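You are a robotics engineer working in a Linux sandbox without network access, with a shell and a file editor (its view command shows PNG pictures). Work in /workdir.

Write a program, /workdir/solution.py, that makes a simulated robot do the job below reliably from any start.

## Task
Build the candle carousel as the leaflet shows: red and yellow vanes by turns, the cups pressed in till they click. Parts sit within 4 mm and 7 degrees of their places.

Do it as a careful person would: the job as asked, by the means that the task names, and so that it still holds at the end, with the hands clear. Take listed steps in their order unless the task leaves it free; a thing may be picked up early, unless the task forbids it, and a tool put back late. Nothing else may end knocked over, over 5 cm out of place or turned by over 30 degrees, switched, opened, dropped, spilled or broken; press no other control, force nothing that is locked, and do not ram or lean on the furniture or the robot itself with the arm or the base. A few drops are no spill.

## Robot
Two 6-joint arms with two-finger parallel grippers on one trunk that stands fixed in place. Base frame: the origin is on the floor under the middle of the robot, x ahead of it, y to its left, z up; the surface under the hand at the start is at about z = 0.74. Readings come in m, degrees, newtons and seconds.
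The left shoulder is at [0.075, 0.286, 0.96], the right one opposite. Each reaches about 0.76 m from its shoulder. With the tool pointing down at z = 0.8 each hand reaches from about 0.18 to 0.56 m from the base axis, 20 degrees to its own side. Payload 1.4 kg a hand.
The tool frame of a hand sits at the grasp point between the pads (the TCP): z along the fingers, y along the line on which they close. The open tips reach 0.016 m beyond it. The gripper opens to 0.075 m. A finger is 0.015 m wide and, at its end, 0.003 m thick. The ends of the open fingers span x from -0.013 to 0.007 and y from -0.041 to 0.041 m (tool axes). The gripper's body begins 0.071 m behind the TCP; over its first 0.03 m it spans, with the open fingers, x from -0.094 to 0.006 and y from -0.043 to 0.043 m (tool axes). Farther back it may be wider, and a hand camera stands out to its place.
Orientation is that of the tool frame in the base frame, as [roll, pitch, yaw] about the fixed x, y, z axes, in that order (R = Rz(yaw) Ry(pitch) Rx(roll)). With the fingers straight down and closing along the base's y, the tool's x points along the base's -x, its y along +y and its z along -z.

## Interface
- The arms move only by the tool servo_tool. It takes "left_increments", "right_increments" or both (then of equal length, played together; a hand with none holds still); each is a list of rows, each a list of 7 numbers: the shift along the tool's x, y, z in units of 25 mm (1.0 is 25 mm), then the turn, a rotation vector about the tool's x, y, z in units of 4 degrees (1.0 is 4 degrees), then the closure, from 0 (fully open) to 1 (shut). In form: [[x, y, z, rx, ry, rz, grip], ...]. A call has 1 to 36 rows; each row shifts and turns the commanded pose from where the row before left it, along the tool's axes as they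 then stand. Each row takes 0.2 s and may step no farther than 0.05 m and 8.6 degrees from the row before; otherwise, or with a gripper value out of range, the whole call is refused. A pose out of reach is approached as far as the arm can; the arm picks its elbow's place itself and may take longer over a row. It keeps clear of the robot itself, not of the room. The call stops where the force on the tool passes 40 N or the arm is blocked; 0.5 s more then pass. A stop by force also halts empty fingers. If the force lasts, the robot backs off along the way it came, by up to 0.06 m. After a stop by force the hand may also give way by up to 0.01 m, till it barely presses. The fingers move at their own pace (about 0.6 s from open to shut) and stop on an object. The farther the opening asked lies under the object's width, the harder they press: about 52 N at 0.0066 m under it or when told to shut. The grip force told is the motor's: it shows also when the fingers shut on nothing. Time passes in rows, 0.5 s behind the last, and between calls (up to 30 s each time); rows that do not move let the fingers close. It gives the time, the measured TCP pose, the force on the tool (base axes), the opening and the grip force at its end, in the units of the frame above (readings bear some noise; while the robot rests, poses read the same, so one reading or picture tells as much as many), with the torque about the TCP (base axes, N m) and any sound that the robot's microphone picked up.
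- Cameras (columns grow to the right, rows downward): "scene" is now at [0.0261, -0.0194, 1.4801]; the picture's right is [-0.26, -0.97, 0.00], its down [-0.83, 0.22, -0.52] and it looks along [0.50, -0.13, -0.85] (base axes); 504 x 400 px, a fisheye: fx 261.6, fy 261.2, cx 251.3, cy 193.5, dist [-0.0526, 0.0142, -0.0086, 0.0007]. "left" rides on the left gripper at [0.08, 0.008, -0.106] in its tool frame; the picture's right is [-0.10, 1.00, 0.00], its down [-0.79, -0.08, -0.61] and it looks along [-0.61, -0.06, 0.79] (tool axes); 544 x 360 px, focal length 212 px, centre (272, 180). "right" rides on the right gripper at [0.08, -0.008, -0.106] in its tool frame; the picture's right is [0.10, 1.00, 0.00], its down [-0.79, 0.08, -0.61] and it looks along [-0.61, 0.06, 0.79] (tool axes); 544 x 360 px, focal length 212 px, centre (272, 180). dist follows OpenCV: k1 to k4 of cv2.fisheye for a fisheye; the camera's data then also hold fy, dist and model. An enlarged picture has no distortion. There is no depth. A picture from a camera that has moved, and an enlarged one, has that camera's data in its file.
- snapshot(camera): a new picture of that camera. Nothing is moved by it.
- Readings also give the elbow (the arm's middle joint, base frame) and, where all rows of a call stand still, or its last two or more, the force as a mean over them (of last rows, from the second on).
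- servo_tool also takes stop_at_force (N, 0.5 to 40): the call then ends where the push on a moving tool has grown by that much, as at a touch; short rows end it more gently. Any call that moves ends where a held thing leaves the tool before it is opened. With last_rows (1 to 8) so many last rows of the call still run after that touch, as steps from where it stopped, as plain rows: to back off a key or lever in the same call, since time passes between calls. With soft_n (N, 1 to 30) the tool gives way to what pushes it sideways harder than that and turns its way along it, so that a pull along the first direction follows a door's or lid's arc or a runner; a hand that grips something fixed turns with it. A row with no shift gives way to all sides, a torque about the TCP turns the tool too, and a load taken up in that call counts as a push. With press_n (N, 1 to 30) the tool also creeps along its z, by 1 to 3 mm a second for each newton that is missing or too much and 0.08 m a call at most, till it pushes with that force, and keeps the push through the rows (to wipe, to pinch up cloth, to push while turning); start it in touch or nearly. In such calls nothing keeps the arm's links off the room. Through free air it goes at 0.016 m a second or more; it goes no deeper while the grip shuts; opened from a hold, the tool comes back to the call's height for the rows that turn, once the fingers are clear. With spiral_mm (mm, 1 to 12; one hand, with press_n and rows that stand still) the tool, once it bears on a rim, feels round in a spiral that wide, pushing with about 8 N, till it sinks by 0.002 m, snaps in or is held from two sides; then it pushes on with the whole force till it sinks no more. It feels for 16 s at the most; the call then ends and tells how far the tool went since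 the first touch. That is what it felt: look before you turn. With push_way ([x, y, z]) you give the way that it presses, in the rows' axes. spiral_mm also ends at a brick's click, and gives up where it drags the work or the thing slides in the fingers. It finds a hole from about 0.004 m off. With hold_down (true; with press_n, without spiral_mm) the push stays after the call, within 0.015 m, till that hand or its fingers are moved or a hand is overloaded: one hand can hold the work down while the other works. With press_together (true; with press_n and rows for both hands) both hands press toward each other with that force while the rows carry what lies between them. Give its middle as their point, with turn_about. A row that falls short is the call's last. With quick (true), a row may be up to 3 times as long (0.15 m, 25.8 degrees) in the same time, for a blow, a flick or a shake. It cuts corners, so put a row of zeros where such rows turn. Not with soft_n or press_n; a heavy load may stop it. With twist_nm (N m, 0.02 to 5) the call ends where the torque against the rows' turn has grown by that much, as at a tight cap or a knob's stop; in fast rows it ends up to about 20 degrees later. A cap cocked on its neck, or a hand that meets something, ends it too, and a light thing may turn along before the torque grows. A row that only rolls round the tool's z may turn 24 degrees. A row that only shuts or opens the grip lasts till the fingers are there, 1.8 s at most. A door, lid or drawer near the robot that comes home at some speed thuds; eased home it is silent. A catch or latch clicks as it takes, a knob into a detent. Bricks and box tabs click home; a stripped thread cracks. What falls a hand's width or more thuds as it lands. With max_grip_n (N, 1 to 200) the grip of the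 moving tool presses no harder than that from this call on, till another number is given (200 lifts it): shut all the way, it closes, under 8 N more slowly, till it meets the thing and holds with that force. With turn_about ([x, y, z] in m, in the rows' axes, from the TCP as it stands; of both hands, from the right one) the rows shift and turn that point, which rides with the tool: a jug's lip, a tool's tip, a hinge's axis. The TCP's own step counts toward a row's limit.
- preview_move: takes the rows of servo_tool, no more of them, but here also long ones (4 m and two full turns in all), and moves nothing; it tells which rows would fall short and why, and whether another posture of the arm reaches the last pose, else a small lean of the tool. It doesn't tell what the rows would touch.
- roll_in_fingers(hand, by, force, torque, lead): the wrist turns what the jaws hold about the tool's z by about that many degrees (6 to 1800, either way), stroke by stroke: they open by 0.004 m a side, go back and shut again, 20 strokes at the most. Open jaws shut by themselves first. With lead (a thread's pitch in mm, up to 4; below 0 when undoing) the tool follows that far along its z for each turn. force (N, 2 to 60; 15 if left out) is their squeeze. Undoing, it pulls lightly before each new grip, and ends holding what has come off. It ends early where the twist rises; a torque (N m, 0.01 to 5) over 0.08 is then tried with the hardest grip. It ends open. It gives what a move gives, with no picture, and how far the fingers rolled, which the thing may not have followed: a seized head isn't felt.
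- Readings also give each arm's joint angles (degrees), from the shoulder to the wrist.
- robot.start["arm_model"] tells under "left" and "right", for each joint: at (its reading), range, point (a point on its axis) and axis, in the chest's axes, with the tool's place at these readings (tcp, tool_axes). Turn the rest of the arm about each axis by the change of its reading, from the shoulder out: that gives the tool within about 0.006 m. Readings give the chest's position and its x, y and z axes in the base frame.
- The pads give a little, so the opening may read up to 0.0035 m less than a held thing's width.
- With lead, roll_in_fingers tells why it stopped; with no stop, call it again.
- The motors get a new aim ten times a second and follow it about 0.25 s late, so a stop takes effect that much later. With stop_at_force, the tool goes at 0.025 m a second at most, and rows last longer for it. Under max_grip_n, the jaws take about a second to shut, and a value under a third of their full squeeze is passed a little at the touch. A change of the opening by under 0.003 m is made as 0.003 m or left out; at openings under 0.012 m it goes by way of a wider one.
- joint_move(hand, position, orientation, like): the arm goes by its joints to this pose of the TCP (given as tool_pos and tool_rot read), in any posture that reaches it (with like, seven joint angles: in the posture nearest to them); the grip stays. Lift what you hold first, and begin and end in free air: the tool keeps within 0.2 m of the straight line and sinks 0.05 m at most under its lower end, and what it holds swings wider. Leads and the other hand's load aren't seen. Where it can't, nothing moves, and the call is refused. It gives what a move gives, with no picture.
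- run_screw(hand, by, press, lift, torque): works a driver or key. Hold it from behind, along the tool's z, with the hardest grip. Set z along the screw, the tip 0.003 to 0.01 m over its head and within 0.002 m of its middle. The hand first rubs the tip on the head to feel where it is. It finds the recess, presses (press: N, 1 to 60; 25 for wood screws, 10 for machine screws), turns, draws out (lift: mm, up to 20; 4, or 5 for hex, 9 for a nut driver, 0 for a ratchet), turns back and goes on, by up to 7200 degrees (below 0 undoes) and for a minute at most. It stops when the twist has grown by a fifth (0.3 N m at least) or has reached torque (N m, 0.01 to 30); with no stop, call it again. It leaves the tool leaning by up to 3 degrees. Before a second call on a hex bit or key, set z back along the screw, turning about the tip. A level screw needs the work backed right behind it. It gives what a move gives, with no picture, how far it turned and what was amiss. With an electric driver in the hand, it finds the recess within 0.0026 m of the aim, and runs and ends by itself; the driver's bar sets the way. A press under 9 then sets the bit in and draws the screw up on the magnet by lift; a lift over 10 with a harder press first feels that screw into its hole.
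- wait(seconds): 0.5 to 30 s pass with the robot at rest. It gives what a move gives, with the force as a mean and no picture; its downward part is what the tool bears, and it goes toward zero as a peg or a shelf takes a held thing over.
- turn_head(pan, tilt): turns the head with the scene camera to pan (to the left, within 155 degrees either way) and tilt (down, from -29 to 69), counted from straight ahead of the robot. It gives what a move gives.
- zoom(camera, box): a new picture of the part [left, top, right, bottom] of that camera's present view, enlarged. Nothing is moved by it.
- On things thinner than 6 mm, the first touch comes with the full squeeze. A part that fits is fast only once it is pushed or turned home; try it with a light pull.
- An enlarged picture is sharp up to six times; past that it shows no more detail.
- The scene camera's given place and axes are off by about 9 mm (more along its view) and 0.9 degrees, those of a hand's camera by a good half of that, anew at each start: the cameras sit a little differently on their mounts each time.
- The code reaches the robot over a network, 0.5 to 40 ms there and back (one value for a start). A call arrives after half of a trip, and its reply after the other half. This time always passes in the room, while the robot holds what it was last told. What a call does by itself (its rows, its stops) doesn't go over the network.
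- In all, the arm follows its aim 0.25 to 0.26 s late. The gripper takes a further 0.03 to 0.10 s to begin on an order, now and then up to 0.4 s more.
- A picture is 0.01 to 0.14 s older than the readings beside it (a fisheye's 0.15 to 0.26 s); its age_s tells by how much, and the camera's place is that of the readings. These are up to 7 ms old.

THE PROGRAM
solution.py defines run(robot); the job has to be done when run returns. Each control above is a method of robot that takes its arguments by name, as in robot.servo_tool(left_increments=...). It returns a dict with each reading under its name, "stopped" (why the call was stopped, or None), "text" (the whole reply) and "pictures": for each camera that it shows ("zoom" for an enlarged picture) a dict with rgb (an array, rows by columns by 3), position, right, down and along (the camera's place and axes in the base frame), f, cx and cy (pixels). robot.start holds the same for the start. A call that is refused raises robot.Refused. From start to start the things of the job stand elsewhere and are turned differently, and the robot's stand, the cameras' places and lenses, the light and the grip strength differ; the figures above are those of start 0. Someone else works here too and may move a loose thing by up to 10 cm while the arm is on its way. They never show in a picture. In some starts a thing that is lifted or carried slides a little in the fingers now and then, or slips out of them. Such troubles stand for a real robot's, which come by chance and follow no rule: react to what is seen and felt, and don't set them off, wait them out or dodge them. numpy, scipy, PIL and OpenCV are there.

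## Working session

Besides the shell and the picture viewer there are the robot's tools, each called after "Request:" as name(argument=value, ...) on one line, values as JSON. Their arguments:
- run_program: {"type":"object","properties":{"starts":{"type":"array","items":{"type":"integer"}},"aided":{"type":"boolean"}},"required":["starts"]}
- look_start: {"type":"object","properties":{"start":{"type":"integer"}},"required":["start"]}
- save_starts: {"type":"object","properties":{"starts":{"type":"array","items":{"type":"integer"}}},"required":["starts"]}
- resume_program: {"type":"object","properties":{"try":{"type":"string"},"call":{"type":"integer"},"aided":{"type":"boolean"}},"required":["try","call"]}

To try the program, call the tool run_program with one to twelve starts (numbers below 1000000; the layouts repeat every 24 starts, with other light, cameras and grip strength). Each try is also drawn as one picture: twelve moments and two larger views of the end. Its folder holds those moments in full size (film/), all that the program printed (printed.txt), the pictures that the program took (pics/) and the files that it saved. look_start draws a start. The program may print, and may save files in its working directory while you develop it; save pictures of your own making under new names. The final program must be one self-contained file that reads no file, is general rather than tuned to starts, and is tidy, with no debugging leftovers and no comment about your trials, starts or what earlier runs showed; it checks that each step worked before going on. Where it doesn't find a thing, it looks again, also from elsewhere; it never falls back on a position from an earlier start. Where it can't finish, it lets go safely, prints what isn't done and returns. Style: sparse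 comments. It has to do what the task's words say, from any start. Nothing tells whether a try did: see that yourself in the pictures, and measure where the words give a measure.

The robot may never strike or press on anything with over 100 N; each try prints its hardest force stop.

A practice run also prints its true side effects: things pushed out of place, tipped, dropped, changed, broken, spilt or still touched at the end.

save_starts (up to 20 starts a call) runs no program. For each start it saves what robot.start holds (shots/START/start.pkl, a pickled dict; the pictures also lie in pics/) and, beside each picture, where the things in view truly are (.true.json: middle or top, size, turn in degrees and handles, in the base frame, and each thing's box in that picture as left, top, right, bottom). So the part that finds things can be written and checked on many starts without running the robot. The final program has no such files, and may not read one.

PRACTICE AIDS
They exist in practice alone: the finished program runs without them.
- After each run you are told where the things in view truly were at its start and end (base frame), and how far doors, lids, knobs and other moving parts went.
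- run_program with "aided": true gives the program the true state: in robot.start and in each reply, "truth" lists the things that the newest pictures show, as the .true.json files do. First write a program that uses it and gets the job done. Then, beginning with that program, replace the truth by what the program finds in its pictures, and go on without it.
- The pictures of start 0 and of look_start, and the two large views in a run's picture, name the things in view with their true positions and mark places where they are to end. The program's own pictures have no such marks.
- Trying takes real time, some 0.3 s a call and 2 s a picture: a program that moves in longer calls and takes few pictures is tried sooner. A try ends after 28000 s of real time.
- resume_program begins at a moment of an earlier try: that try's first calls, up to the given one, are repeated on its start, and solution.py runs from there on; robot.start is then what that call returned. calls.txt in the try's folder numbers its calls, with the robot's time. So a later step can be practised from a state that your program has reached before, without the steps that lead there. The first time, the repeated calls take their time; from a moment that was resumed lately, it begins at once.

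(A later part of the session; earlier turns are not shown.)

```bash
cd /workdir; cat src/k_moves.py
```

```text
# ---------------------------------------------------------------- taking, handing over, fitting

@contextlib.contextmanager
def attempt(*stances):
    """Remembers stances at which there was trouble, so that others are tried next."""
    try:
        yield
    except Trouble:
        for stance in stances:
            stance.arm.failures.append(stance.tool)
        raise


def go(cell, arm, T):
    """Takes the hand to the pose, with the other one out of the way."""
    cell.park(cell.other(arm))
    arm.travel(arm.model.joints_for(T))


def come_to(arm, tool):
    """From BACK before the pose, puts the open fingers round the part."""
    arm.reach(tool @ shift(z=-0.042), (2, 1.5, 4), tool[:3, :3], 3)
    arm.glide(tool, 0.016)
    arm.reach(tool, (1.2, 1.2, 1.5), tool[:3, :3], 4)
    note("at grasp", gap(tool, arm.pose()) * MD)  #D


def close_on(stance, thing):
    arm = stance.arm
    arm.set_opening(0, max_grip_n=45 if thing.name == "cup" else 25)
    note("closed", thing.name, arm.opening / MM, stance.width / MM, arm.squeeze)  #D
    if arm.opening < stance.width - 0.007:
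        raise Trouble(f"the fingers missed the {thing.name}")
    arm.load, arm.hold, arm.width = thing, stance.hold, stance.width
    thing.state, thing.parent, thing.socket, thing.holder = "held", None, None, None


def let_go(arm, opening):
    arm.load = None
    arm.set_opening(opening)
    arm.glide(arm.pose() @ shift(z=-BACK), 0.02)


def take(cell, stance):
    arm, thing = stance.arm, stance.target
    arm.asked, planned = stance.opening, thing.pose
    go(cell, arm, stance.tool @ shift(z=-BACK))
    look_closer(cell, arm, thing)
    if thing.kind.family != "vane":
        thing.pose = frame(thing.pose[:3, 3], swing(planned[:3, 2], thing.pose[:3, 2]) @ planned[:3, :3])
    moved = gap(thing.pose @ frame(thing.shape.centre), planned @ frame(thing.shape.centre))
    if np.linalg.norm(moved[:3]) > 0.012 or np.linalg.norm(moved[3:]) > np.radians(8):
        return
    tool = thing.pose @ inv(planned) @ stance.tool
    come_to(arm, tool)
    lying = inv(tool) @ thing.pose
    close_on(stance, thing)
    arm.glide(shift(z=0.03) @ arm.pose(), 0.012)
    look_at_load(cell, arm, lying)


def hand_over(cell, giving, taking):
    giver, taker, thing = giving.arm, taking.arm, giving.arm.load
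    go(cell, giver, giving.tool)
    taker.asked = taking.opening
    taker.travel(taker.model.joints_for(thing.pose @ inv(taking.hold) @ shift(z=-BACK)))
    if observe(cell, [taker, giver], {thing: spread(2.5, 3)}, whole_of(thing))[0] < 0.35:
        raise Trouble(f"the {thing.name} isn't where it should be in the fingers")
    come_to(taker, thing.pose @ inv(taking.hold))
    close_on(taking, thing)
    let_go(giver, giving.opening)
    cell.park(giver)
    look_at_load(cell, taker)


def lay_down(cell, stance):
    arm, thing = stance.arm, stance.arm.load

    def over_table(height):
        lowest = apply(stance.tool @ arm.hold, thing.shape.skin(0.004))[:, 2].min()
        return shift(z=max(TABLE_Z - lowest, 0) + height) @ stance.tool

    go(cell, arm, over_table(0.03))
    look_at_load(cell, arm)
    arm.glide(over_table(0.004), 0.015)
    arm.step(over_table(-0.001), force=np.zeros(3))
    thing.state, thing.look = "loose", None
    let_go(arm, stance.opening)
    cell.forget(thing)
    review(cell)


def crank(cell, degrees):
    """Pushes the carousel round with shut fingertips, as far toward that as one stroke goes."""
    for stroke in (np.clip(degrees, -most, most) for most in (80, 60, 40, 30)):
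        stance = best_crank(cell, stroke)
        if stance:
            break
    else:
        raise Trouble("the carousel can't be turned")
    arm, lever, sense = stance.arm, stance.target, np.sign(stroke)
    note("CRANK", degrees, stroke, arm.hand, stance.cost, lever.name, stance.tool[:3, 3], angle(stance.tool[:3, 2], -UP))  #D
    balls, radii = hand_balls(0.0, arm.hand)
    with cell.turned(stroke):
        gaps = [(lever.shape.distance(apply(inv(lever.pose) @ arc(cell, stance.tool, stroke + sense * a), balls)) - radii).min()
                for a in range(40)]
    play = sense * np.argmax(np.array(gaps) < 0)
    with attempt(stance):
        arm.asked = 0.0
        go(cell, arm, stance.tool @ shift(z=-BACK))
        come_to(arm, stance.tool)
        stops = [arm.pose()] + [arc(cell, stance.tool, a) for a in np.linspace(0, stroke + play, int(abs(stroke + play) / 6) + 2)[1:]]
        why = arm.follow([arm.leg(b, TIP, a) for a, b in zip(stops, stops[1:])])
        turntable = cell.named("turntable", "set")[0]
        turntable.pose = turntable.pose @ turn("z", stroke)
        cell.settle([turntable])
        if why or arm.push() > 8:
            raise Trouble("the carousel doesn't turn")
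        arm.step(arc(cell, stance.tool, stroke))
        arm.glide(arm.pose() @ shift(z=-BACK))
    review(cell)


def drag(cell, stance, thing):
    """Presses shut fingertips lightly on a vane and slides it over the table."""
    arm, way, planned = stance.arm, stance.target, thing.pose
    arm.asked = 0.03
    go(cell, arm, stance.tool @ shift(z=-BACK))
    look_closer(cell, arm, thing)
    moved = thing.middle() - apply(planned, thing.shape.centre)
    if np.linalg.norm(moved) > 0.015:
        return
    toe = apply(thing.pose @ inv(planned) @ stance.tool, TOE)
    tool, before = frame(toe, stance.tool[:3, :3]) @ frame(-TOE), thing.middle()
    arm.asked = 0.0
    arm.glide(shift(z=0.015) @ tool)
    arm.reach(shift(z=0.01) @ tool, (2, 2, 4), tries=3)
    arm.step(tool, force=-3 * UP)
    note("drag from", gap(tool, arm.pose()) * MD, arm.force, way)  #D
    arm.follow([arm.leg(shift(*way) @ arm.pose(), TOE)], -3 * UP)
    note("drag to", gap(shift(*way) @ tool, arm.pose()) * MD, arm.force)  #D
    arm.glide(shift(z=0.03) @ arm.pose(), 0.016)
    cell.forget(thing)
    review(cell)
    if any(np.linalg.norm(t.middle() - before) < 0.02 for t in cell.named(thing.name, "loose")):
        raise Trouble(f"the {thing.name} doesn't slide")


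def above(arm, socket, height):
    """The tool pose at which the load is so high above its seat."""
    seat, part = socket.pose() @ shift(z=height), arm.load.pose
    if arm.load.kind.family != "vane":
        seat = frame(seat[:3, 3], swing(part[:3, 2], seat[:3, 2]) @ part[:3, :3])
    return seat @ inv(arm.hold)


def sight_socket(cell, arm, lookout, socket, looseness=1.0, height=1.5):
    thing, parent = arm.load, socket.parent
    focus = np.vstack([whole_of(thing), apply(socket.pose(), box_around([0, 0, socket.depth], [0.05, 0.05, 0.02]))])
    scores = observe(cell, [arm, lookout], {parent: standing(parent, height), thing: in_fingers(arm, looseness)}, focus)
    note("misfit", *socket.misfit(thing))  #D
    if min(scores) < 0.3:
        raise Trouble(f"the {(thing if scores[0] > scores[1] else parent).name} doesn't show where it should")


def line_up(arm, socket, gap_mm, tolerance):
    """Brings the load's foot so far over the socket's rim."""
    seated = arm.model.joints_for(above(arm, socket, 0))
    if arm.model.room(seated) < 1 or arm.clearance(seated, arm.width, mate=False)[0] < -MM:
        raise Trouble(f"the {arm.load.name} can't be fitted as it is held")
    done = arm.reach(above(arm, socket, socket.depth + gap_mm * MM), (tolerance, tolerance, 1.5), point=arm.hold[:3, 3])
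    note("over", done, *socket.misfit(arm.load))  #D


def enter(arm, socket):
    """Lowers the load's foot past the rim; if it stays on the rim, rubs it round lightly. Tells whether it went in."""
    foot, rim = arm.hold[:3, 3], socket.depth / MM

    def inside():
        return socket.misfit(arm.load)[1] < rim - 3.5

    for sunk in (2, 5, 7):
        if not inside():
            arm.step(above(arm, socket, (rim - sunk) * MM), foot, np.zeros(3))
            note("enter", *socket.misfit(arm.load), "F", arm.force)  #D
    for radius in (0.9, 1.8):
        if not inside():
            middle = above(arm, socket, (socket.misfit(arm.load)[1] - 0.5) * MM)
            stops = [arm.pose()] + [shift(*xy) @ middle for xy in circle(0, 0, radius * MM, 5)[[0, 2, 4, 1, 3]]] + [middle]
            arm.follow([arm.leg(b, foot, a) for a, b in zip(stops, stops[1:])], -2 * UP)
            note("rubbed", *socket.misfit(arm.load), "F", arm.force)  #D
    return inside()


def lower(arm, socket):
    for left in np.arange(0, socket.misfit(arm.load)[1] - 1, 20)[::-1]:
        arm.step(above(arm, socket, left * MM), arm.hold[:3, 3], np.zeros(3), 14)
    note("down", *socket.misfit(arm.load), "F", arm.force)  #D


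def press_in(cell, arm, socket):
    """Pushes a cup harder and harder till it clicks."""
    lower(arm, socket)
    rest, clicks = arm.q + arm.sag, cell.clicks
    for force in (9, 15, 21, 27, 35):
        why = arm.play([rest + arm.give(-force * UP)], 0.016)
        note("bear", force, *socket.misfit(arm.load), "F", arm.force)  #D
        if why or cell.clicks > clicks:
            break
    arm.play([rest], 0.025)
    arm.ease()
    note("rest", *socket.misfit(arm.load), "F", arm.force)  #D
    if cell.clicks == clicks and socket.misfit(arm.load)[1] < 5:
        raise Trouble("the cup doesn't click")
    return cell.clicks > clicks


def slide_home(cell, arm, lookout, socket):
    """Lowers the load to its seat and sees that it hasn't slid in the fingers instead; tells whether it is home."""
    for _ in range(3):
        lower(arm, socket)
        rest = arm.q + arm.sag
        for force in (3, 6, 10):
            why = arm.play([rest + arm.give(-force * UP)], 0.012)
            note("bear", force, *socket.misfit(arm.load), "F", arm.force)  #D
            if why or socket.misfit(arm.load)[1] < 1:
                break
        arm.ease()
        sight_socket(cell, arm, lookout, socket, 0.6, 0.15)
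        beside, high, _ = socket.misfit(arm.load)
        if not 3.3 < high < socket.depth / MM - 3.5:
            return high < 3.5 and beside < 8
    return False


def fit(cell, stance):
    arm, socket, thing = stance.arm, stance.target, stance.arm.load
    go(cell, arm, shift(z=socket.depth + HOVER) @ stance.tool)
    line_up(arm, socket, 14, 2)
    lookout = post_lookout(cell, arm, socket.rim(), [thing, socket.parent])
    sight_socket(cell, arm, lookout, socket)
    for aside in (0, 0, 1.6, -1.6, 3, -3):
        aimed = Socket(socket.parent, socket.seat @ shift(y=aside * MM), socket.depth)
        line_up(arm, aimed, 6, 1.2)
        sight_socket(cell, arm, lookout, aimed, 0.5, 0.8)
        line_up(arm, aimed, 2, 0.6)
        if enter(arm, aimed) and (press_in(cell, arm, aimed) if thing.name == "cup" else slide_home(cell, arm, lookout, aimed)):
            break
        arm.ease()
        arm.glide(shift(z=socket.depth + 0.007 - socket.misfit(thing)[1] * MM) @ arm.pose(), 0.012)
    else:
        raise Trouble(f"the {thing.name} doesn't go into its place")
    socket.receive(thing)
    let_go(arm, stance.opening)
    if thing.name != "cup":
        see_it_stays(cell, [arm, lookout], thing, socket)


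def see_it_stays(cell, viewers, thing, socket):
    scores = observe(cell, viewers, {socket.parent: standing(socket.parent, 0.3), thing: spread(2, 3)}, whole_of(thing))
    beside, high, turned = socket.misfit(thing)
    note("final", beside, high, turned, scores, true_of(thing.name, thing.middle()))  #D
    if scores[1] > 0.55 and (beside > 8 or high > 5 or turned > 14):
        thing.state, thing.parent, thing.socket, thing.look = "loose", None, None, None
        raise Trouble(f"the {thing.name} doesn't sit right")
    socket.receive(thing)
```

```bash
cd /workdir; cat src/j_grips.py
```

```text
# ---------------------------------------------------------------- ways to hold a part

BACK, HOVER = 0.055, 0.02
SPARES = (0.016, 0.009)
CRANK_COST, HANDOVER_COST, STOP_COST = 0.35, 0.7, 0.5
TIP, TOE = np.array([0, 0, 0.01]), np.array([0.0068, 0, 0.016])
# Where the fingertips push the carousel round: mm from its axis, mm over the part's foot, degrees behind the part.
LEVERS = {"vane": [(73, 15, 30), (93, 15, 28)], "pumpkin": [(48, 30, 48)]}


def pinch(point, closing, pointing, depth):
    """The part's pose in the tool frame when the pads meet it at the point, `depth` mm beyond the TCP."""
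    R = np.array([cross(closing, pointing), closing, pointing]).T
    return inv(frame((np.array(point) - depth * np.array(pointing)) * MM, R))


def fan(first, second, degrees):
    return [np.cos(a) * np.array(first) + np.sin(a) * np.array(second) for a in np.radians(degrees)]


def round_pinches(spots):
    return [(pinch((0, 0, z), (0, side, 0), way, depth), 2 * r, cost + 0.02 * depth)
            for z, r, cost in spots for way in fan(-UP, (1, 0, 0), range(0, 181, 10)) for side in (1, -1) for depth in (2, 9)]


def vane_pinches():
    x, y, z = LEAF[:3, :3].T
    on_leaf, circuit = (lambda *p: apply(LEAF, np.array(p) * MM) / MM), range(0, 360, 10)
    across, in_stem = (0, 1, 0), fan((1, 0, 0), UP, circuit)
    spots = [((4, 0, 24), across, in_stem, 4.8, (6, 11), 0.0), ((14, 0, 24), across, in_stem, 4.8, (6, 11), 0.0),
             ((8, 0, 27), across, in_stem, 4.8, (11,), 0.3),
             ((15, 0, 22.5), UP, fan((1, 0, 0), across, circuit), 16.7, (11, 12.5), 0.5),
             (on_leaf(28, 0, 0), z, fan(x, y, circuit), 1.5, (3, 10), 0.0),
             (on_leaf(46, 0, 0), z, fan(x, y, circuit), 1.5, (3, 10), 0.1),
             (on_leaf(64, 0, 0), z, fan(x, y, circuit), 1.5, (3,), 0.3)]
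    return [(pinch(point, side * np.array(closing), way, depth), width, cost + 0.02 * depth)
            for point, closing, ways, width, depths, cost in spots for way in ways for side in (1, -1) for depth in depths]


def touches_pads_alone(shape, hold, width):
    P, (balls, radii) = apply(hold, shape.skin(0.0025)), hand_balls(0.0, "left")
    palm = slice(2 * len(FINGER_BALLS), None)
    ajar = fingers(min(width + SPARES[1], FULL_OPENING), True)
    return (fingers(width, True).distance(P).min() > -0.2 * MM
            and (shape.distance(apply(inv(hold), balls[palm])) - radii[palm]).min() > 0.012
            and ajar.distance(P + np.array([0, 0.008, 0.016, 0.03])[:, None, None] * UP).min() > 0.0025)


class Grips:
    """Ways to hold a kind of part; `spins` are the turns about its axis that make no difference to them."""

    def __init__(self, kind, pinches):
        self.holds, self.widths, self.costs = (np.array(x) for x in zip(*pinches))
        self.spins = turns(2, np.arange(0, 360, 360 if kind.family == "vane" else 10))


@functools.lru_cache(None)
def grips_of(kind):
    spots = {"turntable": [(50, 10.4, 0), (72, 10.4, 0), (120, 10.2, 0.4)], "pumpkin": [(27, 16.3, 0)],
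             "cup": [(28, 12, 0), (13.6, 19, 0.6)], "candle": [(62, 8, 0), (42, 8, 0.1), (20, 8, 0.3)],
             "hub": [(28, 10.9, 0), (11, 29, 0.2)]}.get(kind.name)
    pinches = [(hold, width * MM, cost) for hold, width, cost in (round_pinches(spots) if spots else vane_pinches())]
    return Grips(kind, [p for p in pinches if touches_pads_alone(kind.shape, *p[:2])])


class Stance:
    """An arm's tool pose with a part held as `hold`; `opening` is how wide the fingers go to take it or let go,
    and `crank` how far the carousel has to be turned first."""

    def __init__(self, cost, arm, tool, hold, width, opening, grip=None, target=None):
        self.cost, self.arm, self.tool, self.hold, self.width, self.opening = cost, arm, tool, hold, width, opening
        self.grip, self.target, self.crank = grip, target, 0


def like_failures(arm, tools):
    """How many of the poses at which this arm had trouble each tool pose resembles."""
    return sum((np.linalg.norm(tools[:, :3, 3] - T[:3, 3], axis=1) < 0.02)
               & (np.linalg.norm(tools[:, :3, :3] - T[:3, :3], axis=(1, 2)) < 0.45) for T in arm.failures)


def stance_costs(arm, tools, widths, rise, skip, flare, spares=SPARES):
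    """What it costs to come to each tool pose along the fingers, and to go up from it by `rise`; and the opening."""
    ways = np.stack([tools, tools @ shift(z=-0.4 * BACK), tools @ shift(z=-BACK), tools, shift(z=0.5 * rise) @ tools,
                     shift(z=rise) @ tools, shift(z=-0.004) @ tools])
    q = arm.model.joints_for(ways)
    room = arm.model.room(q).min(0)
    costs, openings = np.full(len(tools), np.inf), np.zeros(len(tools))
    for n, spare in enumerate(spares):
        live = np.nonzero((room > 3) & (costs > 0.9))[0]
        wide, clear = np.minimum(widths + spare, FULL_OPENING), np.full(len(tools), FAR)
        for k in range(6):
            if len(live):
                found = arm.clearance(q[k, live], (wide if k < 3 else widths)[live], None, skip[k > 2], False, flare)
                clear[live] = np.minimum(clear[live], found)
                live = live[found > 0.5 * MM]
        cost = 0.004 / (clear[live] + 2 * MM) + 5 / room[live] + 0.4 * n
        better = live[cost < costs[live]]
        costs[live], openings[better] = np.minimum(costs[live], cost), wide[better]
    return costs + 0.5 * like_failures(arm, tools), openings


def best_per_grip(arm, tools, grips, judge, most=900):
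    """Of the tool poses given for each grip, the cheapest: (grip, which pose, cost, opening)."""
    room = arm.model.room(arm.model.joints_for(tools))
    rank = np.argsort(np.argsort(-room, axis=1), axis=1)
    i, j = np.nonzero(room > 3)
    order = np.argsort(rank[i, j] % 3 * 100 + rank[i, j], kind="stable")[:most]
    i, j = i[order], j[order]
    if not len(i):
        return []
    costs, openings = judge(tools[i, j], grips.widths[i], j)
    found = {i[k]: (i[k], j[k], costs[k] + grips.costs[i[k]], openings[k]) for k in np.argsort(-costs) if np.isfinite(costs[k])}
    return sorted(found.values(), key=lambda f: f[2])


ASKEW = np.array([shift(z=0.008) @ turn((np.cos(a), 0, np.sin(a)), degrees) @ shift(z=-0.008)
                  for degrees in (11, 22) for a in np.arange(8) * np.pi / 4])


def takes(arm, thing, grips):
    """Stances that take the thing; a vane that lies loose may be met askew, since the fingers turn it square."""
    rise = 0.03
    square = thing.pose @ grips.spins @ np.linalg.inv(grips.holds)[:, None]
    found = [Stance(cost, arm, square[i, j], inv(square[i, j]) @ thing.pose, grips.widths[i], opening, i, thing)
             for i, j, cost, opening in best_per_grip(
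                 arm, square, grips, lambda tools, widths, _: stance_costs(arm, tools, widths, rise, [[thing]] * 2, 0.015))]
    if thing.kind.family == "vane" and not thing.holder and not any(s.cost < 1.2 for s in found):
        def judge(tools, widths, j):
            costs, openings = stance_costs(arm, tools, widths, rise, [[], [thing]], 0.015, (0.02, 0.028, 0.014))
            return costs + 0.4 * (1 + j // 8), openings

        found += [Stance(cost, arm, square[i, 0] @ ASKEW[j], grips.holds[i], grips.widths[i], opening, i, thing)
                  for i, j, cost, opening in best_per_grip(arm, square @ ASKEW, grips, judge, 2000)]
    return found


def puts(arm, thing, grips, sockets):
    """Stances that fit the thing into one of the sockets; best where the hand's camera sees both peg and hole,
    and where the arm is stiff enough to press a cup in."""
    seats = np.array([s.pose() @ spin for s in sockets for spin in grips.spins])
    tools = seats @ np.linalg.inv(grips.holds)[:, None]

    def judge(tried, widths, j):
        costs, openings = stance_costs(arm, tried, widths, sockets[0].depth + HOVER, [[thing]] * 2, 0.05)
        rise = np.degrees(np.arcsin(unit((tried @ arm.mount)[:, :3, 3] - seats[j, :3, 3] - sockets[0].depth * UP)[:, 2]))
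        if thing.name == "cup":
            bent = np.linalg.norm(arm.give(-20 * UP, arm.model.joints_for(tried), seats[j, :3, 3]), axis=-1)
            costs = costs + 0.4 * np.maximum(bent - 11, 0)
        return costs + 0.012 * np.maximum(np.abs(rise - 22) - 12, 0), openings

    return [Stance(cost, arm, tools[i, j], grips.holds[i], grips.widths[i], opening, i, sockets[j // len(grips.spins)])
            for i, j, cost, opening in best_per_grip(arm, tools, grips, judge, 1500)]


@functools.lru_cache(None)
def meeting_places(arm):
    """Tool poses in the free room between the arms, at which this one is well within its limits."""
    random = np.random.default_rng(0)
    T = np.tile(np.eye(4), (60000, 1, 1))
    T[:, :3, :3] = Rotation.from_quat(random.normal(size=(len(T), 4))).as_matrix()
    T[:, :3, 3] = random.uniform([0.25, -0.18, 0.86], [0.48, 0.18, 1.14], (len(T), 3))
    T = T[arm.model.room(arm.model.joints_for(T)) > 14]
    return T[arm.model.room(arm.model.joints_for(T @ shift(z=-BACK))) > 6][:5000]


def hands_apart(giver, taker, across, widths):
    """The least gap between the hands while the taker, at `across` in the giver's frame, comes and the giver goes."""
    (mine, my_radii), (its, its_radii) = (hand_balls(np.array([w, w + SPARES[0]]), arm.hand)
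                                          for arm, w in zip((giver, taker), widths))
    least = FAR
    for wide, back in ((0, 0), (1, 0), (1, 0.012), (1, 0.03), (1, BACK)):
        for a, b in ((mine[0], its[wide] - back * UP), (mine[wide] - back * UP, its[0])):
            least = min(least, (cdist(a, apply(across, b)) - my_radii[:, None] - its_radii).min())
            if least < 0.004:
                return least
    return least


def meet(thing, given, taken):
    """The cheapest place to hand the thing over, from the grip of one stance to that of the other: a stance for each."""
    giver, taker, best = given.arm, taken.arm, None
    for spin in grips_of(thing.kind).spins[::3]:
        across = given.hold @ spin @ inv(taken.hold)
        apart = hands_apart(giver, taker, across, (given.width, taken.width))
        if apart < 0.004:
            continue
        places = meeting_places(giver)
        room = taker.model.room(taker.model.joints_for(places @ across))
        risk = 1.5 * (places[:, 2, 3] - 0.86) + 6 * np.maximum(0.34 - (places @ given.hold)[:, 0, 3], 0)
        picked = np.argsort(40 * risk - room)[:min(20, int((room > 8).sum()))]
        places, risk = places[picked], risk[picked]
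        if not len(places):
            continue
        q = [arm.model.joints_for(np.stack([T, T @ shift(z=-BACK)])) for arm, T in ((giver, places), (taker, places @ across))]
        room = np.minimum(giver.model.room(q[0]), taker.model.room(q[1])).min(0)
        for k in np.nonzero(room > 6)[0]:
            clear = min(giver.clearance(q[0][:, k], given.width, (thing.shape, given.hold), [thing], False).min(),
                        taker.clearance(q[1][:, k], taken.width, None, [thing], False).min())
            cost = 0.003 / apart + 0.004 / max(clear, MM) + 5 / room[k] + 0.5 * risk[k]
            if clear > 0.02 and (best is None or cost < best[0].cost):
                (mine, my_radii), (its, its_radii) = giver.balls(q[0][0, k], given.width), taker.balls(q[1][:, k], taken.width)
                a, b = my_radii > 0.0135, its_radii > 0.0135
                if ball_gaps(its[:, b], its_radii[b], mine[a], my_radii[a]).min() > 0.035:
                    best = [Stance(cost, s.arm, T, inv(T) @ places[k] @ given.hold, s.width, min(s.width + SPARES[0], FULL_OPENING))
                            for s, T in ((given, places[k]), (taken, places[k] @ across))]
                    break
    return best


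def arc(cell, T, degrees):
    """The tool pose with its tip carried round the carousel's axis."""
    tip = apply(T, TIP)
    return shift(*(apply(cell.base.pose @ turn("z", degrees) @ inv(cell.base.pose), tip) - tip)) @ T


def best_crank(cell, degrees):
    """Where shut fingers can begin to push a vane or a pumpkin round by that much: a stance, or None."""
    axis, sense, random, found = cell.base.pose[:3, 3], np.sign(degrees), np.random.default_rng(0), []
    levers = cell.named("vane", "set") or cell.named("pumpkin", "set")
    stations = [(0, BACK), (0, 0.4 * BACK), *((a, 0) for a in np.linspace(0, degrees, 6)), (degrees, 0.4 * BACK), (degrees, BACK)]
    for arm in [arm for arm in cell.arms if levers and not arm.load]:
        facing = heading(axis - arm.model.root[:3, 3])
        leans = np.array([leaning(facing + yaw, lean, 130 * roll ** 3) @ frame(-TIP)
                          for yaw, lean, roll in random.uniform([-45, 0, -1], [45, 60, 1], (60, 3))])
        spots = [(lever, heading(lever.pose[:3, 3] - axis) - sense * behind, radius, height)
                 for lever in levers for radius, height, behind in LEVERS[lever.kind.family]]
        at, radius, height = np.array([(a, r * MM, lever.pose[2, 3] + h * MM) for lever, a, r, h in spots]).T
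        tools = np.tile(leans, (len(stations), len(spots), 1, 1, 1))
        along = np.zeros(tools.shape[1:3])
        for k, (turned, back) in enumerate(stations):
            a = np.radians(at + turned)
            tools[k, ..., :3, 3] += np.c_[axis[0] + radius * np.cos(a), axis[1] + radius * np.sin(a), height][:, None]
            tools[k] = tools[k] @ shift(z=-back)
            along += np.abs(np.c_[-np.sin(a), np.cos(a)] @ leans[:, :2, 2].T) / len(stations)
        tools = tools.reshape(len(stations), -1, 4, 4)
        q = arm.model.joints_for(tools)
        room = arm.model.room(q).min(0)
        costs = 5 / np.maximum(room, 1) + along.ravel() + 0.5 * like_failures(arm, tools[2])
        live = np.array([i for i in np.argsort(costs) if room[i] > 5][:80], int)
        clear = np.full(len(costs), FAR)
        for k, (turned, _) in enumerate(stations):
            if len(live):
                with cell.turned(turned):
                    clear[live] = np.minimum(clear[live], arm.clearance(q[k, live], 0.0, mate=False, flare=0.04))
                live = live[clear[live] > 3 * MM]
        found += [Stance(costs[i] + 0.006 / clear[i], arm, tools[2, i], None, 0.0, 0.0, target=spots[i // len(leans)][0]) for i in live]
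    return min(found, key=lambda s: s.cost, default=None)


def draw_ways(cell, thing):
    """Shifts along which a thing can slide freely to a place that is more open or within easier reach, the best first."""
    skin, others = apply(thing.pose, thing.shape.skin(0.008)), [t for t in cell.things if t is not thing]
    ways = np.vstack([[0, 0, 0]] + [np.c_[circle(0, 0, length, 18), np.zeros(18)] for length in (0.05, 0.08, 0.12)])
    P = skin + np.linspace(0, 1, 7)[:, None, None, None] * ways[:, None]
    room = np.min([t.shape.distance(apply(inv(t.pose), P)).min(-1) for t in others], 0)
    x, y = (thing.middle() + ways)[:, :2].T
    worth = np.minimum(room[-1], 0.06) - np.maximum(np.abs(x - 0.5) - 0.12, 0) - np.maximum(np.abs(y) - 0.45, 0)
    free = (room.min(0) > min(room[0, 0] - 0.002, 0.012)) & (worth > worth[0] + 0.01)
    return [ways[i] for i in np.argsort(-worth) if free[i]]


def best_drag(cell, thing):
    """Where shut fingertips can press on a vane's leaf and draw it to a better place: a stance with that shift, or None."""
    spots = apply(thing.pose @ LEAF, np.array([(x * MM, 0, 0) for x in (14, 28, 42, 56, 68)]))
    for way in draw_ways(cell, thing)[:12]:
        found = []
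        for arm in cell.arms:
            facing = heading(thing.middle() - arm.model.root[:3, 3])
            tools = np.array([frame(spot) @ leaning(facing + yaw, lean) @ frame(-TOE)
                              for spot in spots for yaw in range(-30, 31, 15) for lean in range(15, 56, 10)])
            q = arm.model.joints_for(np.stack([tools @ shift(z=-BACK), shift(z=0.015) @ tools, tools, shift(*way / 2) @ tools,
                                               shift(*way) @ tools, shift(*way) @ tools @ shift(z=-BACK)]))
            room = arm.model.room(q).min(0)
            costs = 5 / np.maximum(room, 1) + 0.5 * like_failures(arm, tools) + 6 * np.linalg.norm(tools[:, :3, 3] - spots[1], axis=1)
            found += [Stance(costs[i], arm, tools[i], None, 0.0, 0.0, target=way) for i in np.nonzero(room > 4)[0]
                      if arm.clearance(q[:, i], 0.0, None, [thing], False, 0.05).min() > 0]
        if found:
            return min(found, key=lambda s: s.cost)
    return None


def ends_of(cell, arm, thing, grips, sockets, cranks):
    """For each grip the cheapest stance that fits the thing, with the carousel as it stands or turned."""
    found = puts(arm, thing, grips, sockets)
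    for degrees in cranks:
        with cell.turned(degrees):
            for stance in puts(arm, thing, grips, sockets):
                stance.cost, stance.crank = stance.cost + CRANK_COST + abs(degrees) / 500, degrees
                found.append(stance)
    return {s.grip: s for s in sorted(found, key=lambda s: -s.cost)}


def free_spots(cell, thing):
    """A few places on the table, apart from each other, with the most room around them."""
    P = np.array([(x, y, TABLE_Z + 0.015) for x in np.arange(0.34, 0.55, 0.02) for y in np.arange(-0.44, 0.45, 0.02)])
    room = np.min([t.shape.distance(apply(inv(t.pose), P)) for t in cell.things if t is not thing], 0)
    worth, spots = np.minimum(room, thing.shape.radius + 0.05) - 0.06 * np.abs(P[:, 1]), []
    for i in np.argsort(-worth):
        if room[i] > thing.shape.radius + 0.005 and all(np.linalg.norm(P[i] - spot) > 0.14 for spot in spots):
            spots.append(P[i])
    return spots[:4]


def resting_poses(cell, thing):
    poses = []
    for spot, (roll, pitch) in itertools.product(free_spots(cell, thing), thing.kind.rests):
        for yaw in range(0, 360, 360 if roll in (0, 180) else 40):
            pose = frame(spot) @ turn("z", yaw) @ turn("y", pitch) @ turn("x", roll) @ frame(-thing.shape.centre)
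            poses.append(lay(cell, thing.shape, pose, spot + UP))
    return poses


def low_stop(cell, arm):
    """A stance with the load and the hand as low over a free spot as they can be."""
    tools = np.array([frame(spot + height * UP) @ leaning(heading(spot - arm.model.root[:3, 3]), lean)
                      for height in np.arange(0.005, 0.2, 0.005) for spot in free_spots(cell, arm.load) for lean in (10, 30, 50)])
    for tool in tools[arm.model.room(arm.model.joints_for(tools)) > 5] if len(tools) else []:
        if arm.clearance(arm.model.joints_for(tool), arm.width, arm.carried(), mate=False)[0] > 0.001:
            return Stance(0.0, arm, tool, arm.hold, arm.width, arm.width + SPARES[0])
    raise Trouble(f"there is no room to lay the {arm.load.name} down")


def held_grip(arm):
    return Grips(arm.load.kind, [(arm.hold, arm.width, 0.0)])


class Route:
    """From a stance that takes a part to one that fits it, by way of a `meeting` of the hands or a `stop` on the table."""

    def __init__(self, cost=np.inf, start=None, end=None, meeting=None, stop=None):
        self.cost, self.start, self.end, self.meeting, self.stop = cost, start, end, meeting, stop


def by_handover(cell, starts, ends, best):
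    if min(s.cost for s in starts) + HANDOVER_COST + 1 > best.cost:
        return best
    pairs = sorted(((s.cost + e.cost + HANDOVER_COST, s, e) for s in starts for e in ends(cell.other(s.arm)).values()),
                   key=lambda p: p[0])
    if len(pairs) > 21:
        pairs = pairs[:20] + [pairs[i] for i in np.unique(np.geomspace(20, len(pairs) - 1, 250).astype(int))]
    for cost, start, end in pairs:
        if cost + 0.55 < best.cost:
            meeting = meet(start.target, start, end)
            if meeting and cost + meeting[0].cost < best.cost:
                best = Route(cost + meeting[0].cost, start, end, meeting=meeting)
    return best


def by_table(cell, starts, ends, best):
    """Lays the part down where it can be taken better; failing that, anywhere."""
    if min(s.cost for s in starts) + STOP_COST + 2 > best.cost:
        return best
    thing = min(starts, key=lambda s: s.cost).target
    for pose in resting_poses(cell, thing):
        with cell.supposing(thing, pose):
            there = {arm: takes(arm, thing, grips_of(thing.kind)) for arm in cell.arms}
            onward = min([s.cost + ends(arm)[s.grip].cost for arm in cell.arms for s in there[arm] if s.grip in ends(arm)]
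                         + [20 + cell.random.random()])
            stops = {(s.arm, s.grip): s for arm in cell.arms
                     for s in reversed(takes(arm, thing, held_grip(arm)) if arm.load is thing else there[arm])}
        for start in starts:
            stop = stops.get((start.arm, start.grip)) if start.target is thing else None
            if stop and start.cost + stop.cost + STOP_COST + onward < best.cost:
                best = Route(start.cost + stop.cost + STOP_COST + onward, start, stop=stop)
    return best


def best_route(cell, things, sockets):
    """The cheapest way to bring one of the things to a socket."""
    thing, grips, cranks = things[0], grips_of(things[0].kind), []
    if sockets and thing.kind.family in LEVERS:
        senses = [sense for sense in (1, -1) if best_crank(cell, 30 * sense)]
        most = {1: 360, 2: 260}.get(len(sockets), 160) // max(len(senses), 1)
        cranks = [sense * degrees for sense in senses for degrees in range(20, most + 1, 20)]

    @functools.lru_cache(None)
    def ends(arm, as_held=False):
        return ends_of(cell, arm, thing, held_grip(arm) if as_held else grips, sockets, cranks) if sockets else {}

    starts = [Stance(0.0, arm, arm.pose(), arm.hold, arm.width, None, 0, thing) for arm in cell.arms if arm.load is thing]
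    starts = starts or [s for t in things for arm in cell.arms for s in takes(arm, t, grips)]
    best = Route()
    for start in sorted(starts, key=lambda s: s.cost):
        end = start.cost + 0.3 < best.cost and ends(start.arm, start.arm.load is thing).get(start.grip)
        if end and start.cost + end.cost < best.cost:
            best = Route(start.cost + end.cost, start, end)
    return by_table(cell, starts, ends, by_handover(cell, starts, ends, best)) if starts else best
```

```bash
cd /workdir; cat src/f_motion.py src/g_cell.py
```

```text
# ---------------------------------------------------------------- moving an arm

class Trouble(Exception):
    """A step didn't work; the message says which."""


def between(A, B, t):
    return nudge(A, gap(B, A) * t)


def leaning(yaw, lean, roll=0.0):
    """The tool pointing down, leant toward `yaw` with its camera beneath, then rolled about the fingers."""
    return turn("z", yaw) @ turn("y", -lean) @ frame(R=np.diag([-1.0, 1, -1])) @ turn("z", roll)


class Arm:
    SWEEP = np.radians([0.55, 0.55, 0.45, 0.28, 0.2, 0.13])
    SWIVEL_PLAY = 0.14
    FRICTION = np.array([0.34, 0.75, 0.5, 0.45, 0.4, 0.25])
    STIFFNESS = np.radians([80, 80, 80, 10, 10, 10])

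    def __init__(self, cell, hand):
        self.cell, self.hand, self.side = cell, hand, 1 if hand == "left" else -1
        start = cell.reply
        self.model = ArmModel(start["arm_model"][hand], frame(start["chest position"], np.array(start["chest axes"]).T))
        self.model.limits[0] = sorted(self.side * np.array([-80, 100]))
        self.model.limits[2, 0] = -68
        self.aim = self.reading = tool_reading(start, hand)
        self.q = self.model.angles(self.reading)
        self.rest = np.array([62.0 * self.side, -12, 0, -20, 0, 0])
        self.opening = self.asked = FULL_OPENING
        self.view = lens_of(start["pictures"][hand])
        self.mount = self.told_mount = inv(self.reading) @ camera_pose(self.view)
        self.gains = np.ones(3)
        self.load = self.hold = self.width = None
        self.sag, self.aim_lost, self.failures = np.zeros(6), False, []

    def read(self, reply):
        self.reading = tool_reading(reply, self.hand)
        self.opening, self.squeeze = reply[self.hand + "_opening"], reply[self.hand + "_grip_force"]
        self.force = np.array(reply[self.hand + "_contact_force"])
        q = self.model.angles(self.reading)
        if np.isfinite(q).all():
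            q[0] = np.clip(self.q[0], q[0] - self.SWIVEL_PLAY, q[0] + self.SWIVEL_PLAY)
            self.q = q
        if self.load:
            self.load.pose = self.pose() @ self.hold

    def pose(self):
        return self.model.true_pose(self.q)

    def camera(self):
        return self.pose() @ self.mount

    def balls(self, q, opening, load=None, flare=0.0):
        """Centres and radii of the balls that fill the arm, and those of a load given as (shape, hold).
        `flare` makes room for the hand to lean by so many radians about the TCP."""
        frames, (hand, radii) = self.model.frames(q), hand_balls(opening, self.hand)
        radii = radii + flare * np.maximum(-hand.reshape(-1, len(radii), 3)[0, :, 2], 0)
        sets = [(frames[i], b[:, :3], b[:, 3]) for i, b in LINK_BALLS.items()] + [(frames[-1], hand, radii)]
        if load:
            skin = apply(load[1], load[0].skin(max(0.006, load[0].radius / 8)))
            sets.append((frames[-1], skin, np.zeros(len(skin))))
        return np.concatenate([carry(T, P) for T, P, _ in sets], -2), np.concatenate([r for _, _, r in sets])

    def carried(self):
        return (self.load.shape, self.hold) if self.load else None

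    def clearance(self, q, opening, load=None, skip=(), mate=True, flare=0.0):
        centres, radii = self.balls(np.atleast_2d(q), opening, load, flare)
        things = [t for t in self.cell.things if t is not self.load and t not in skip]
        least = clearance(centres, radii, things)
        own = len(LINK_BALLS[1]) + 3
        body = (body_distance(centres[:, own:] - self.model.errors[6:9] * MM) - radii[own:]).min(1)
        least = np.minimum(least, np.where(body < 0, body, FAR))
        if mate:
            other = self.cell.other(self)
            least = np.minimum(least, ball_gaps(centres, radii, *other.balls(other.q, other.opening)) - 0.01)
        return least

    def sweep(self, step):
        return np.linalg.norm(step * self.SWEEP, axis=-1)

    def rows(self, poses, pace):
        rows = []
        for T in poses:
            start, step = self.aim, gap(T, self.aim)
            n = int(max(np.linalg.norm(step[:3]) / pace, np.linalg.norm(step[3:]) / 0.145)) + 1
            for i in range(n):
                before, self.aim = self.aim, T if i == n - 1 else between(start, T, (i + 1) / n)
                step = inv(before) @ self.aim
                rows.append([*(step[:3, 3] / 0.025), *(np.degrees(log_rot(step[:3, :3])) / 4), 1 - self.asked / FULL_OPENING])
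        return np.array(rows).tolist()

    def play(self, joints, pace=0.048, **options):
        """Commands these joint angles in turn; tells why the arm stopped short, if it did."""
        poses = self.model.pose(np.clip(joints, *self.model.limits.T)) if len(joints) else [self.aim]
        rows = self.rows(poses, pace)
        for i in range(0, len(rows), 36):
            reply = self.cell.call("servo_tool", **{self.hand + "_increments": rows[i:i + 36]}, **options)
            if reply["stopped"] or "out of reach" in reply["text"]:
                self.aim, self.aim_lost = self.reading, True
                return reply["stopped"] or "out of reach"
        return None

    def follow(self, legs, force=None):
        """Takes the joints along each leg; the command leads them by their sag and, the way they go, by their friction.
        In touch, `force` is what the load's foot is to push with besides."""
        senses = [np.clip((leg[-1] - leg[0]) / 0.2, -1, 1) for leg in legs]
        sag = self.sag if force is None else self.sag + self.give(force)
        joints = [leg[1:] + sag + 0.8 * self.FRICTION * sense for leg, sense in zip(legs, senses)]
        taken_up = sag + 0.6 * self.FRICTION * senses[0]
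        if (np.abs(taken_up - self.lead()) > self.FRICTION).any():
            joints.insert(0, [self.q + taken_up])
        why = self.play(np.vstack(joints))
        lead, moved = self.lead(), self.q - legs[-1][0]
        if not why and force is None and self.push() < 3.5:
            self.sag += 0.25 * (np.abs(moved) > 0.2) * (lead - 0.8 * self.FRICTION * np.sign(moved) - self.sag)
            self.sag = np.clip(self.sag, lead - self.FRICTION, lead + self.FRICTION)
        return why

    def give(self, force, q=None, point=None):
        """By how many degrees the joints give when a point, unless told the load's foot or the TCP, pushes with that force."""
        if q is None:
            q, point = self.q, (self.load.pose if self.load else self.pose())[:3, 3]
        return force @ self.model.jacobian(q, point)[..., :3, :] / self.STIFFNESS

    def lead(self):
        return np.nan_to_num(self.model.angles(self.aim) - self.q)

    def push(self):
        return float(np.linalg.norm(self.force))

    def regain_aim(self):
        """After a stop the command is known only roughly; a move by the joints to where the arm is sets it afresh."""
        reply, hand = self.cell.reply, self.hand
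        try:
            self.cell.call("joint_move", hand=hand, position=reply[hand + "_tool_pos"], orientation=reply[hand + "_tool_rot"],
                           like=reply[hand + "_joint angles"])
        except self.cell.robot.Refused:
            return
        self.aim, self.sag, self.aim_lost = tool_reading(reply, hand), np.zeros(6), False

    def plan(self, goal, margin, fenced=False):
        """A clear way to the goal, or None; a fenced one keeps low over the middle of the table."""
        opening, load = max(self.opening, self.asked * (not self.load)), self.carried()
        ends = np.array([self.q, goal])
        places = self.model.true_pose(ends)[:, :3, 3]
        lo = np.minimum(places.min(0) - 0.01, [0.34, -0.48, 0])
        hi = np.maximum(places.max(0) + [0.01, 0.01, 0.06], [0.64, 0.48, 0.92])

        def room(q):
            P = self.model.true_pose(q)[:, :3, 3]
            outside = np.maximum(lo - P, P - hi).max(1) * fenced
            return np.minimum(self.clearance(q, opening, load), FAR - outside)

        at_ends = room(ends)

        def clear_between(a, b):
            q = np.linspace(a, b, int(self.sweep(b - a) / 0.012) + 2)
            need = (at_ends - 0.002 + 0.12 * self.sweep(q[:, None] - ends)).min(1)
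            return bool((room(q) >= np.minimum(need, margin)).all())

        if clear_between(*ends):
            return ends
        for count in (30, 120):
            t = np.clip(self.cell.random.uniform(-0.4, 1.4, (8 * count, 1)), 0, 1)
            nodes = ends[0] * (1 - t) + ends[1] * t
            nodes += (self.cell.random.normal(size=nodes.shape) * [14, 16, 16, 22, 20, 20] + [0, -14, 0, 0, 0, 0]) \
                * self.cell.random.uniform(0.2, 1.6, t.shape)
            nodes = nodes[self.model.room(nodes) > 4][:3 * count]
            way = route(*ends, nodes[room(nodes) > margin + 0.005][:count], clear_between, self.sweep)
            if way is not None:
                return way
        return None

    def travel(self, goal, margin=0.022):
        """Goes to the joint angles along a way that is clear."""
        if self.aim_lost and self.clearance(self.q, self.opening, self.carried())[0] > 0.008:
            self.regain_aim()
        for least, fenced in [(margin, True)] * bool(self.load) + [(margin, False), (margin / 2, False)]:
            way = self.plan(goal, least, fenced)
            if way is not None:
                break
        else:
            raise Trouble(f"no clear way for the {self.hand} arm")
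        legs = []
        for a, b in zip(way, way[1:]):
            T = self.model.pose(np.linspace(a, b, 200))
            shifts = np.linalg.norm(np.diff(T[:, :3, 3], axis=0), axis=1)
            turned = np.linalg.norm(np.diff(T[:, :3, :3], axis=0), axis=(1, 2)) / np.sqrt(2)
            done = np.concatenate([[0], np.cumsum(np.maximum(shifts / 0.042, np.degrees(turned) / 7.6))])
            marks = np.interp(np.linspace(0, done[-1], int(done[-1]) + 2), done, np.linspace(0, 1, 200))
            legs.append(a + np.append(marks, [1.0] * (len(legs) < len(way) - 2))[:, None] * (b - a))
        why = self.follow(legs)
        if why:
            raise Trouble(f"the {self.hand} arm was stopped on its way ({why})")

    def ease(self):
        """Takes the push off whatever the hand bears on."""
        for _ in range(3):
            if self.push() > 3.5:
                self.play([self.q + self.sag], 0.03)

    def leg(self, T, point, start=None):
        """Joint angles along which a point of the tool goes straight to where it is at the true pose T."""
        now = (self.pose() if start is None else start) @ frame(point)
        left = gap(T @ frame(point), now)
        left[3:] *= np.linalg.norm(left[3:]) > np.radians(0.8)
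        n = int(max(np.linalg.norm(left[:3]) / 0.008, np.linalg.norm(left[3:]) / 0.06)) + 3 - (start is not None)
        leg = self.model.joints_for(np.array([nudge(now, left * i / n) for i in range(n + 1)]) @ frame(-point))
        if self.model.room(leg).min() < -1:
            raise Trouble(f"the {self.hand} hand doesn't reach that far")
        return leg + self.q - self.model.joints_for(self.pose())

    def step(self, T, point=np.zeros(3), force=None, limit=8.0):
        why = self.follow([self.leg(T, point)], force)
        if why or self.push() > limit:
            self.ease()
            raise Trouble(f"the {self.hand} hand was stopped ({why or 'it met something'})")

    def reach(self, T, tolerance, axes=np.eye(3), tries=6, point=np.zeros(3)):
        """Closes in on the true pose T till a point of the tool is within so many mm along the axes."""
        for i in range(tries + 1):
            left = gap(T @ frame(point), self.pose() @ frame(point))
            if (np.abs(left[:3] @ axes) / MM < tolerance).all() and np.linalg.norm(left[3:]) < np.radians(1.2):
                return True
            if i < tries:
                self.step(T, point)
        return False

    def glide(self, T, stride=0.02):
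        """Goes straight to the true pose T, setting itself right after each stride."""
        start = self.pose()
        n = int(np.linalg.norm(T[:3, 3] - start[:3, 3]) / stride) + 1
        for i in range(n):
            self.step(between(start, T, (i + 1) / n))

    def retreat(self):
        """Leaves whatever the hand is near, by the clearest of a few short moves."""
        self.ease()
        for _ in range(5):
            now, load = self.pose(), self.carried()
            if self.clearance(self.q, self.opening, load)[0] > 0.012:
                return
            ways = unit([UP, -now[:3, 2], UP - now[:3, 2], UP - 0.3 * now[:3, 2]])
            q = self.model.joints_for(np.array([[shift(*(way * d)) @ now for way in ways] for d in (0.006, 0.012, 0.024)]))
            able = np.nonzero(self.model.room(q).min(0) > 0)[0]
            if not len(able):
                return
            clear = [self.clearance(q[:, i], self.opening, load).mean() + 0.005 * (i == (load is None)) for i in able]
            self.glide(shift(*(0.024 * ways[able[np.argmax(clear)]])) @ now, 0.013)

    def picture(self, points):
        """An enlarged picture from the hand that holds these points."""
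        P, view = apply(inv(self.camera()), points), self.view
        pixels = P[:, :2] / np.maximum(P[:, 2:], 0.02) * view["f"] + [view["cx"], view["cy"]]
        return Picture(self.cell.enlarge(self.hand, view, pixels), self.gains, self.reading @ self.told_mount)

    def screens(self):
        """What this arm hides from a camera."""
        centres, radii = self.balls(self.q, self.opening)
        big = radii > 0.0075
        return [Thing("fingers", fingers(self.opening, True), self.pose()),
                Thing("arm", Balls(centres[big], radii[big]), np.eye(4))]

    def set_opening(self, opening, **options):
        self.asked = float(np.clip(opening, 0, FULL_OPENING))
        self.play([], **options)


def ball_gaps(centres, radii, others, other_radii):
    near = np.linalg.norm(others - np.clip(others, centres.min((0, 1)), centres.max((0, 1))), axis=1) < other_radii + 0.1
    least = np.full(len(centres), FAR + 0.01)
    if near.any():
        others, other_radii = others[near], other_radii[near]
        i, j = np.nonzero(((centres > others.min(0) - 0.15) & (centres < others.max(0) + 0.15)).all(-1))
        if len(i):
            np.minimum.at(least, i, (cdist(centres[i, j], others) - other_radii).min(1) - radii[j])
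    return least


# ---------------------------------------------------------------- the robot and its head

def box_around(centre, half):
    return np.asarray(centre) + np.array(list(itertools.product((-1, 1), repeat=3))) * half


class Head:
    def __init__(self, cell):
        self.cell, self.gains = cell, np.ones(3)
        cell.call("turn_head", pan=0, tilt=56)
        self.view = lens_of(cell.robot.snapshot(camera="scene")["pictures"]["scene"])
        self.pose = camera_pose(self.view)

    def camera(self):
        return self.pose

    def picture(self, points):
        """An enlarged picture from the head that holds these points."""
        P, view = apply(inv(self.pose), points), self.view
        off = np.hypot(P[:, 0], P[:, 1]) + 1e-9
        theta = np.arctan2(off, P[:, 2])
        bent = theta * (1 + sum(k * theta ** (2 * i + 2) for i, k in enumerate(view["dist"])))
        pixels = P[:, :2] * (bent / off)[:, None] * [view["f"], view["fy"]] + [view["cx"], view["cy"]]
        return Picture(self.cell.enlarge("scene", view, pixels), self.gains, camera_pose(view))


class Cell:
    def __init__(self, robot):
        self.robot, self.reply, self.things = robot, robot.start, []
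        self.arms = [Arm(self, hand) for hand in HANDS]
        self.head = self.base = None
        self.clicks = 0
        self.random = np.random.default_rng(0)

    def call(self, control, **arguments):
        self.reply = getattr(self.robot, control)(**arguments)
        self.clicks += any(sound in self.reply["text"].partition("heard")[2] for sound in ("snap", "click"))
        for arm in self.arms:
            arm.read(self.reply)
        return self.reply

    def enlarge(self, camera, view, pixels):
        size = view["size"]
        lo, hi = np.clip(pixels.min(0), 0, size), np.clip(pixels.max(0), 0, size)
        shape = np.ones(2) if camera == "scene" else size / size[0]
        half = shape * min(max(((hi - lo) / shape).max(), size[0] / 6), (size / shape).min()) / 2
        middle = np.clip((lo + hi) / 2, half, size - half)
        box = np.clip([middle - half, middle + half], 0, size).ravel().tolist()
        return self.robot.zoom(camera=camera, box=box)["pictures"]["zoom"]

    def other(self, arm):
        return self.arms[arm is self.arms[0]]

    def named(self, name, state=None):
        return [t for t in self.things if t.name.endswith(name) and state in (None, t.state)]

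    def children(self, parent):
        return [t for t in self.things if t.parent is parent]

    def forget(self, thing):
        for child in self.children(thing):
            self.forget(child)
        self.things = [t for t in self.things if t is not thing]

    def settle(self, moved):
        """Brings holds, seats and all that rides on these things in line with their new poses."""
        for thing in moved:
            for arm in self.arms:
                if arm.load is thing:
                    arm.hold = inv(arm.pose()) @ thing.pose
            if thing.parent:
                thing.seat = inv(thing.parent.pose) @ thing.pose
            for child in self.children(thing):
                if child not in moved:
                    child.pose = thing.pose @ child.seat
                    self.settle([child])

    @contextlib.contextmanager
    def supposing(self, thing, pose):
        """Has the thing stand elsewhere for a while, in thought."""
        before, thing.pose = thing.pose, pose
        self.settle([thing] if thing.state == "set" else [])
        try:
            yield
        finally:
            thing.pose = before
            self.settle([thing] if thing.state == "set" else [])

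    def turned(self, degrees):
        turntable = self.named("turntable", "set")[0]
        return self.supposing(turntable, turntable.pose @ turn("z", degrees))

    def park(self, arm):
        """Takes the arm aside; a load stays low over the table."""
        goal = arm.rest
        if arm.load:
            q = arm.model.joints_for(np.array([shift(x, y * arm.side, z) @ leaning(10 * arm.side, 30) for z in np.arange(0.85, 1.1, 0.04)
                                               for x, y in ((0.4, 0.4), (0.45, 0.34), (0.37, 0.32), (0.48, 0.42))]))
            q = q[arm.model.room(q) > 6]
            q[:, 5] = arm.q[5]
            goal = q[np.argmax(np.minimum(arm.clearance(q, arm.opening, arm.carried(), mate=False), 0.03))]
        if arm.sweep(goal - arm.q) > 0.03:
            arm.travel(goal)

    def screens(self, eye, point, radius, but=()):
        """The things and arms that may hide something within `radius` of the point."""
        ray, reach = unit(point - eye), np.linalg.norm(point - eye)
        found = []
        for t in self.things + [s for arm in self.arms for s in arm.screens()]:
            if t.name == "arm":
                found.append(t)
            elif t not in but and t.name != "leaflet":
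                to = t.middle() - eye
                if np.linalg.norm(to - ray * np.clip(to @ ray, 0, reach)) < radius + t.shape.radius:
                    found.append(t)
        return found
```

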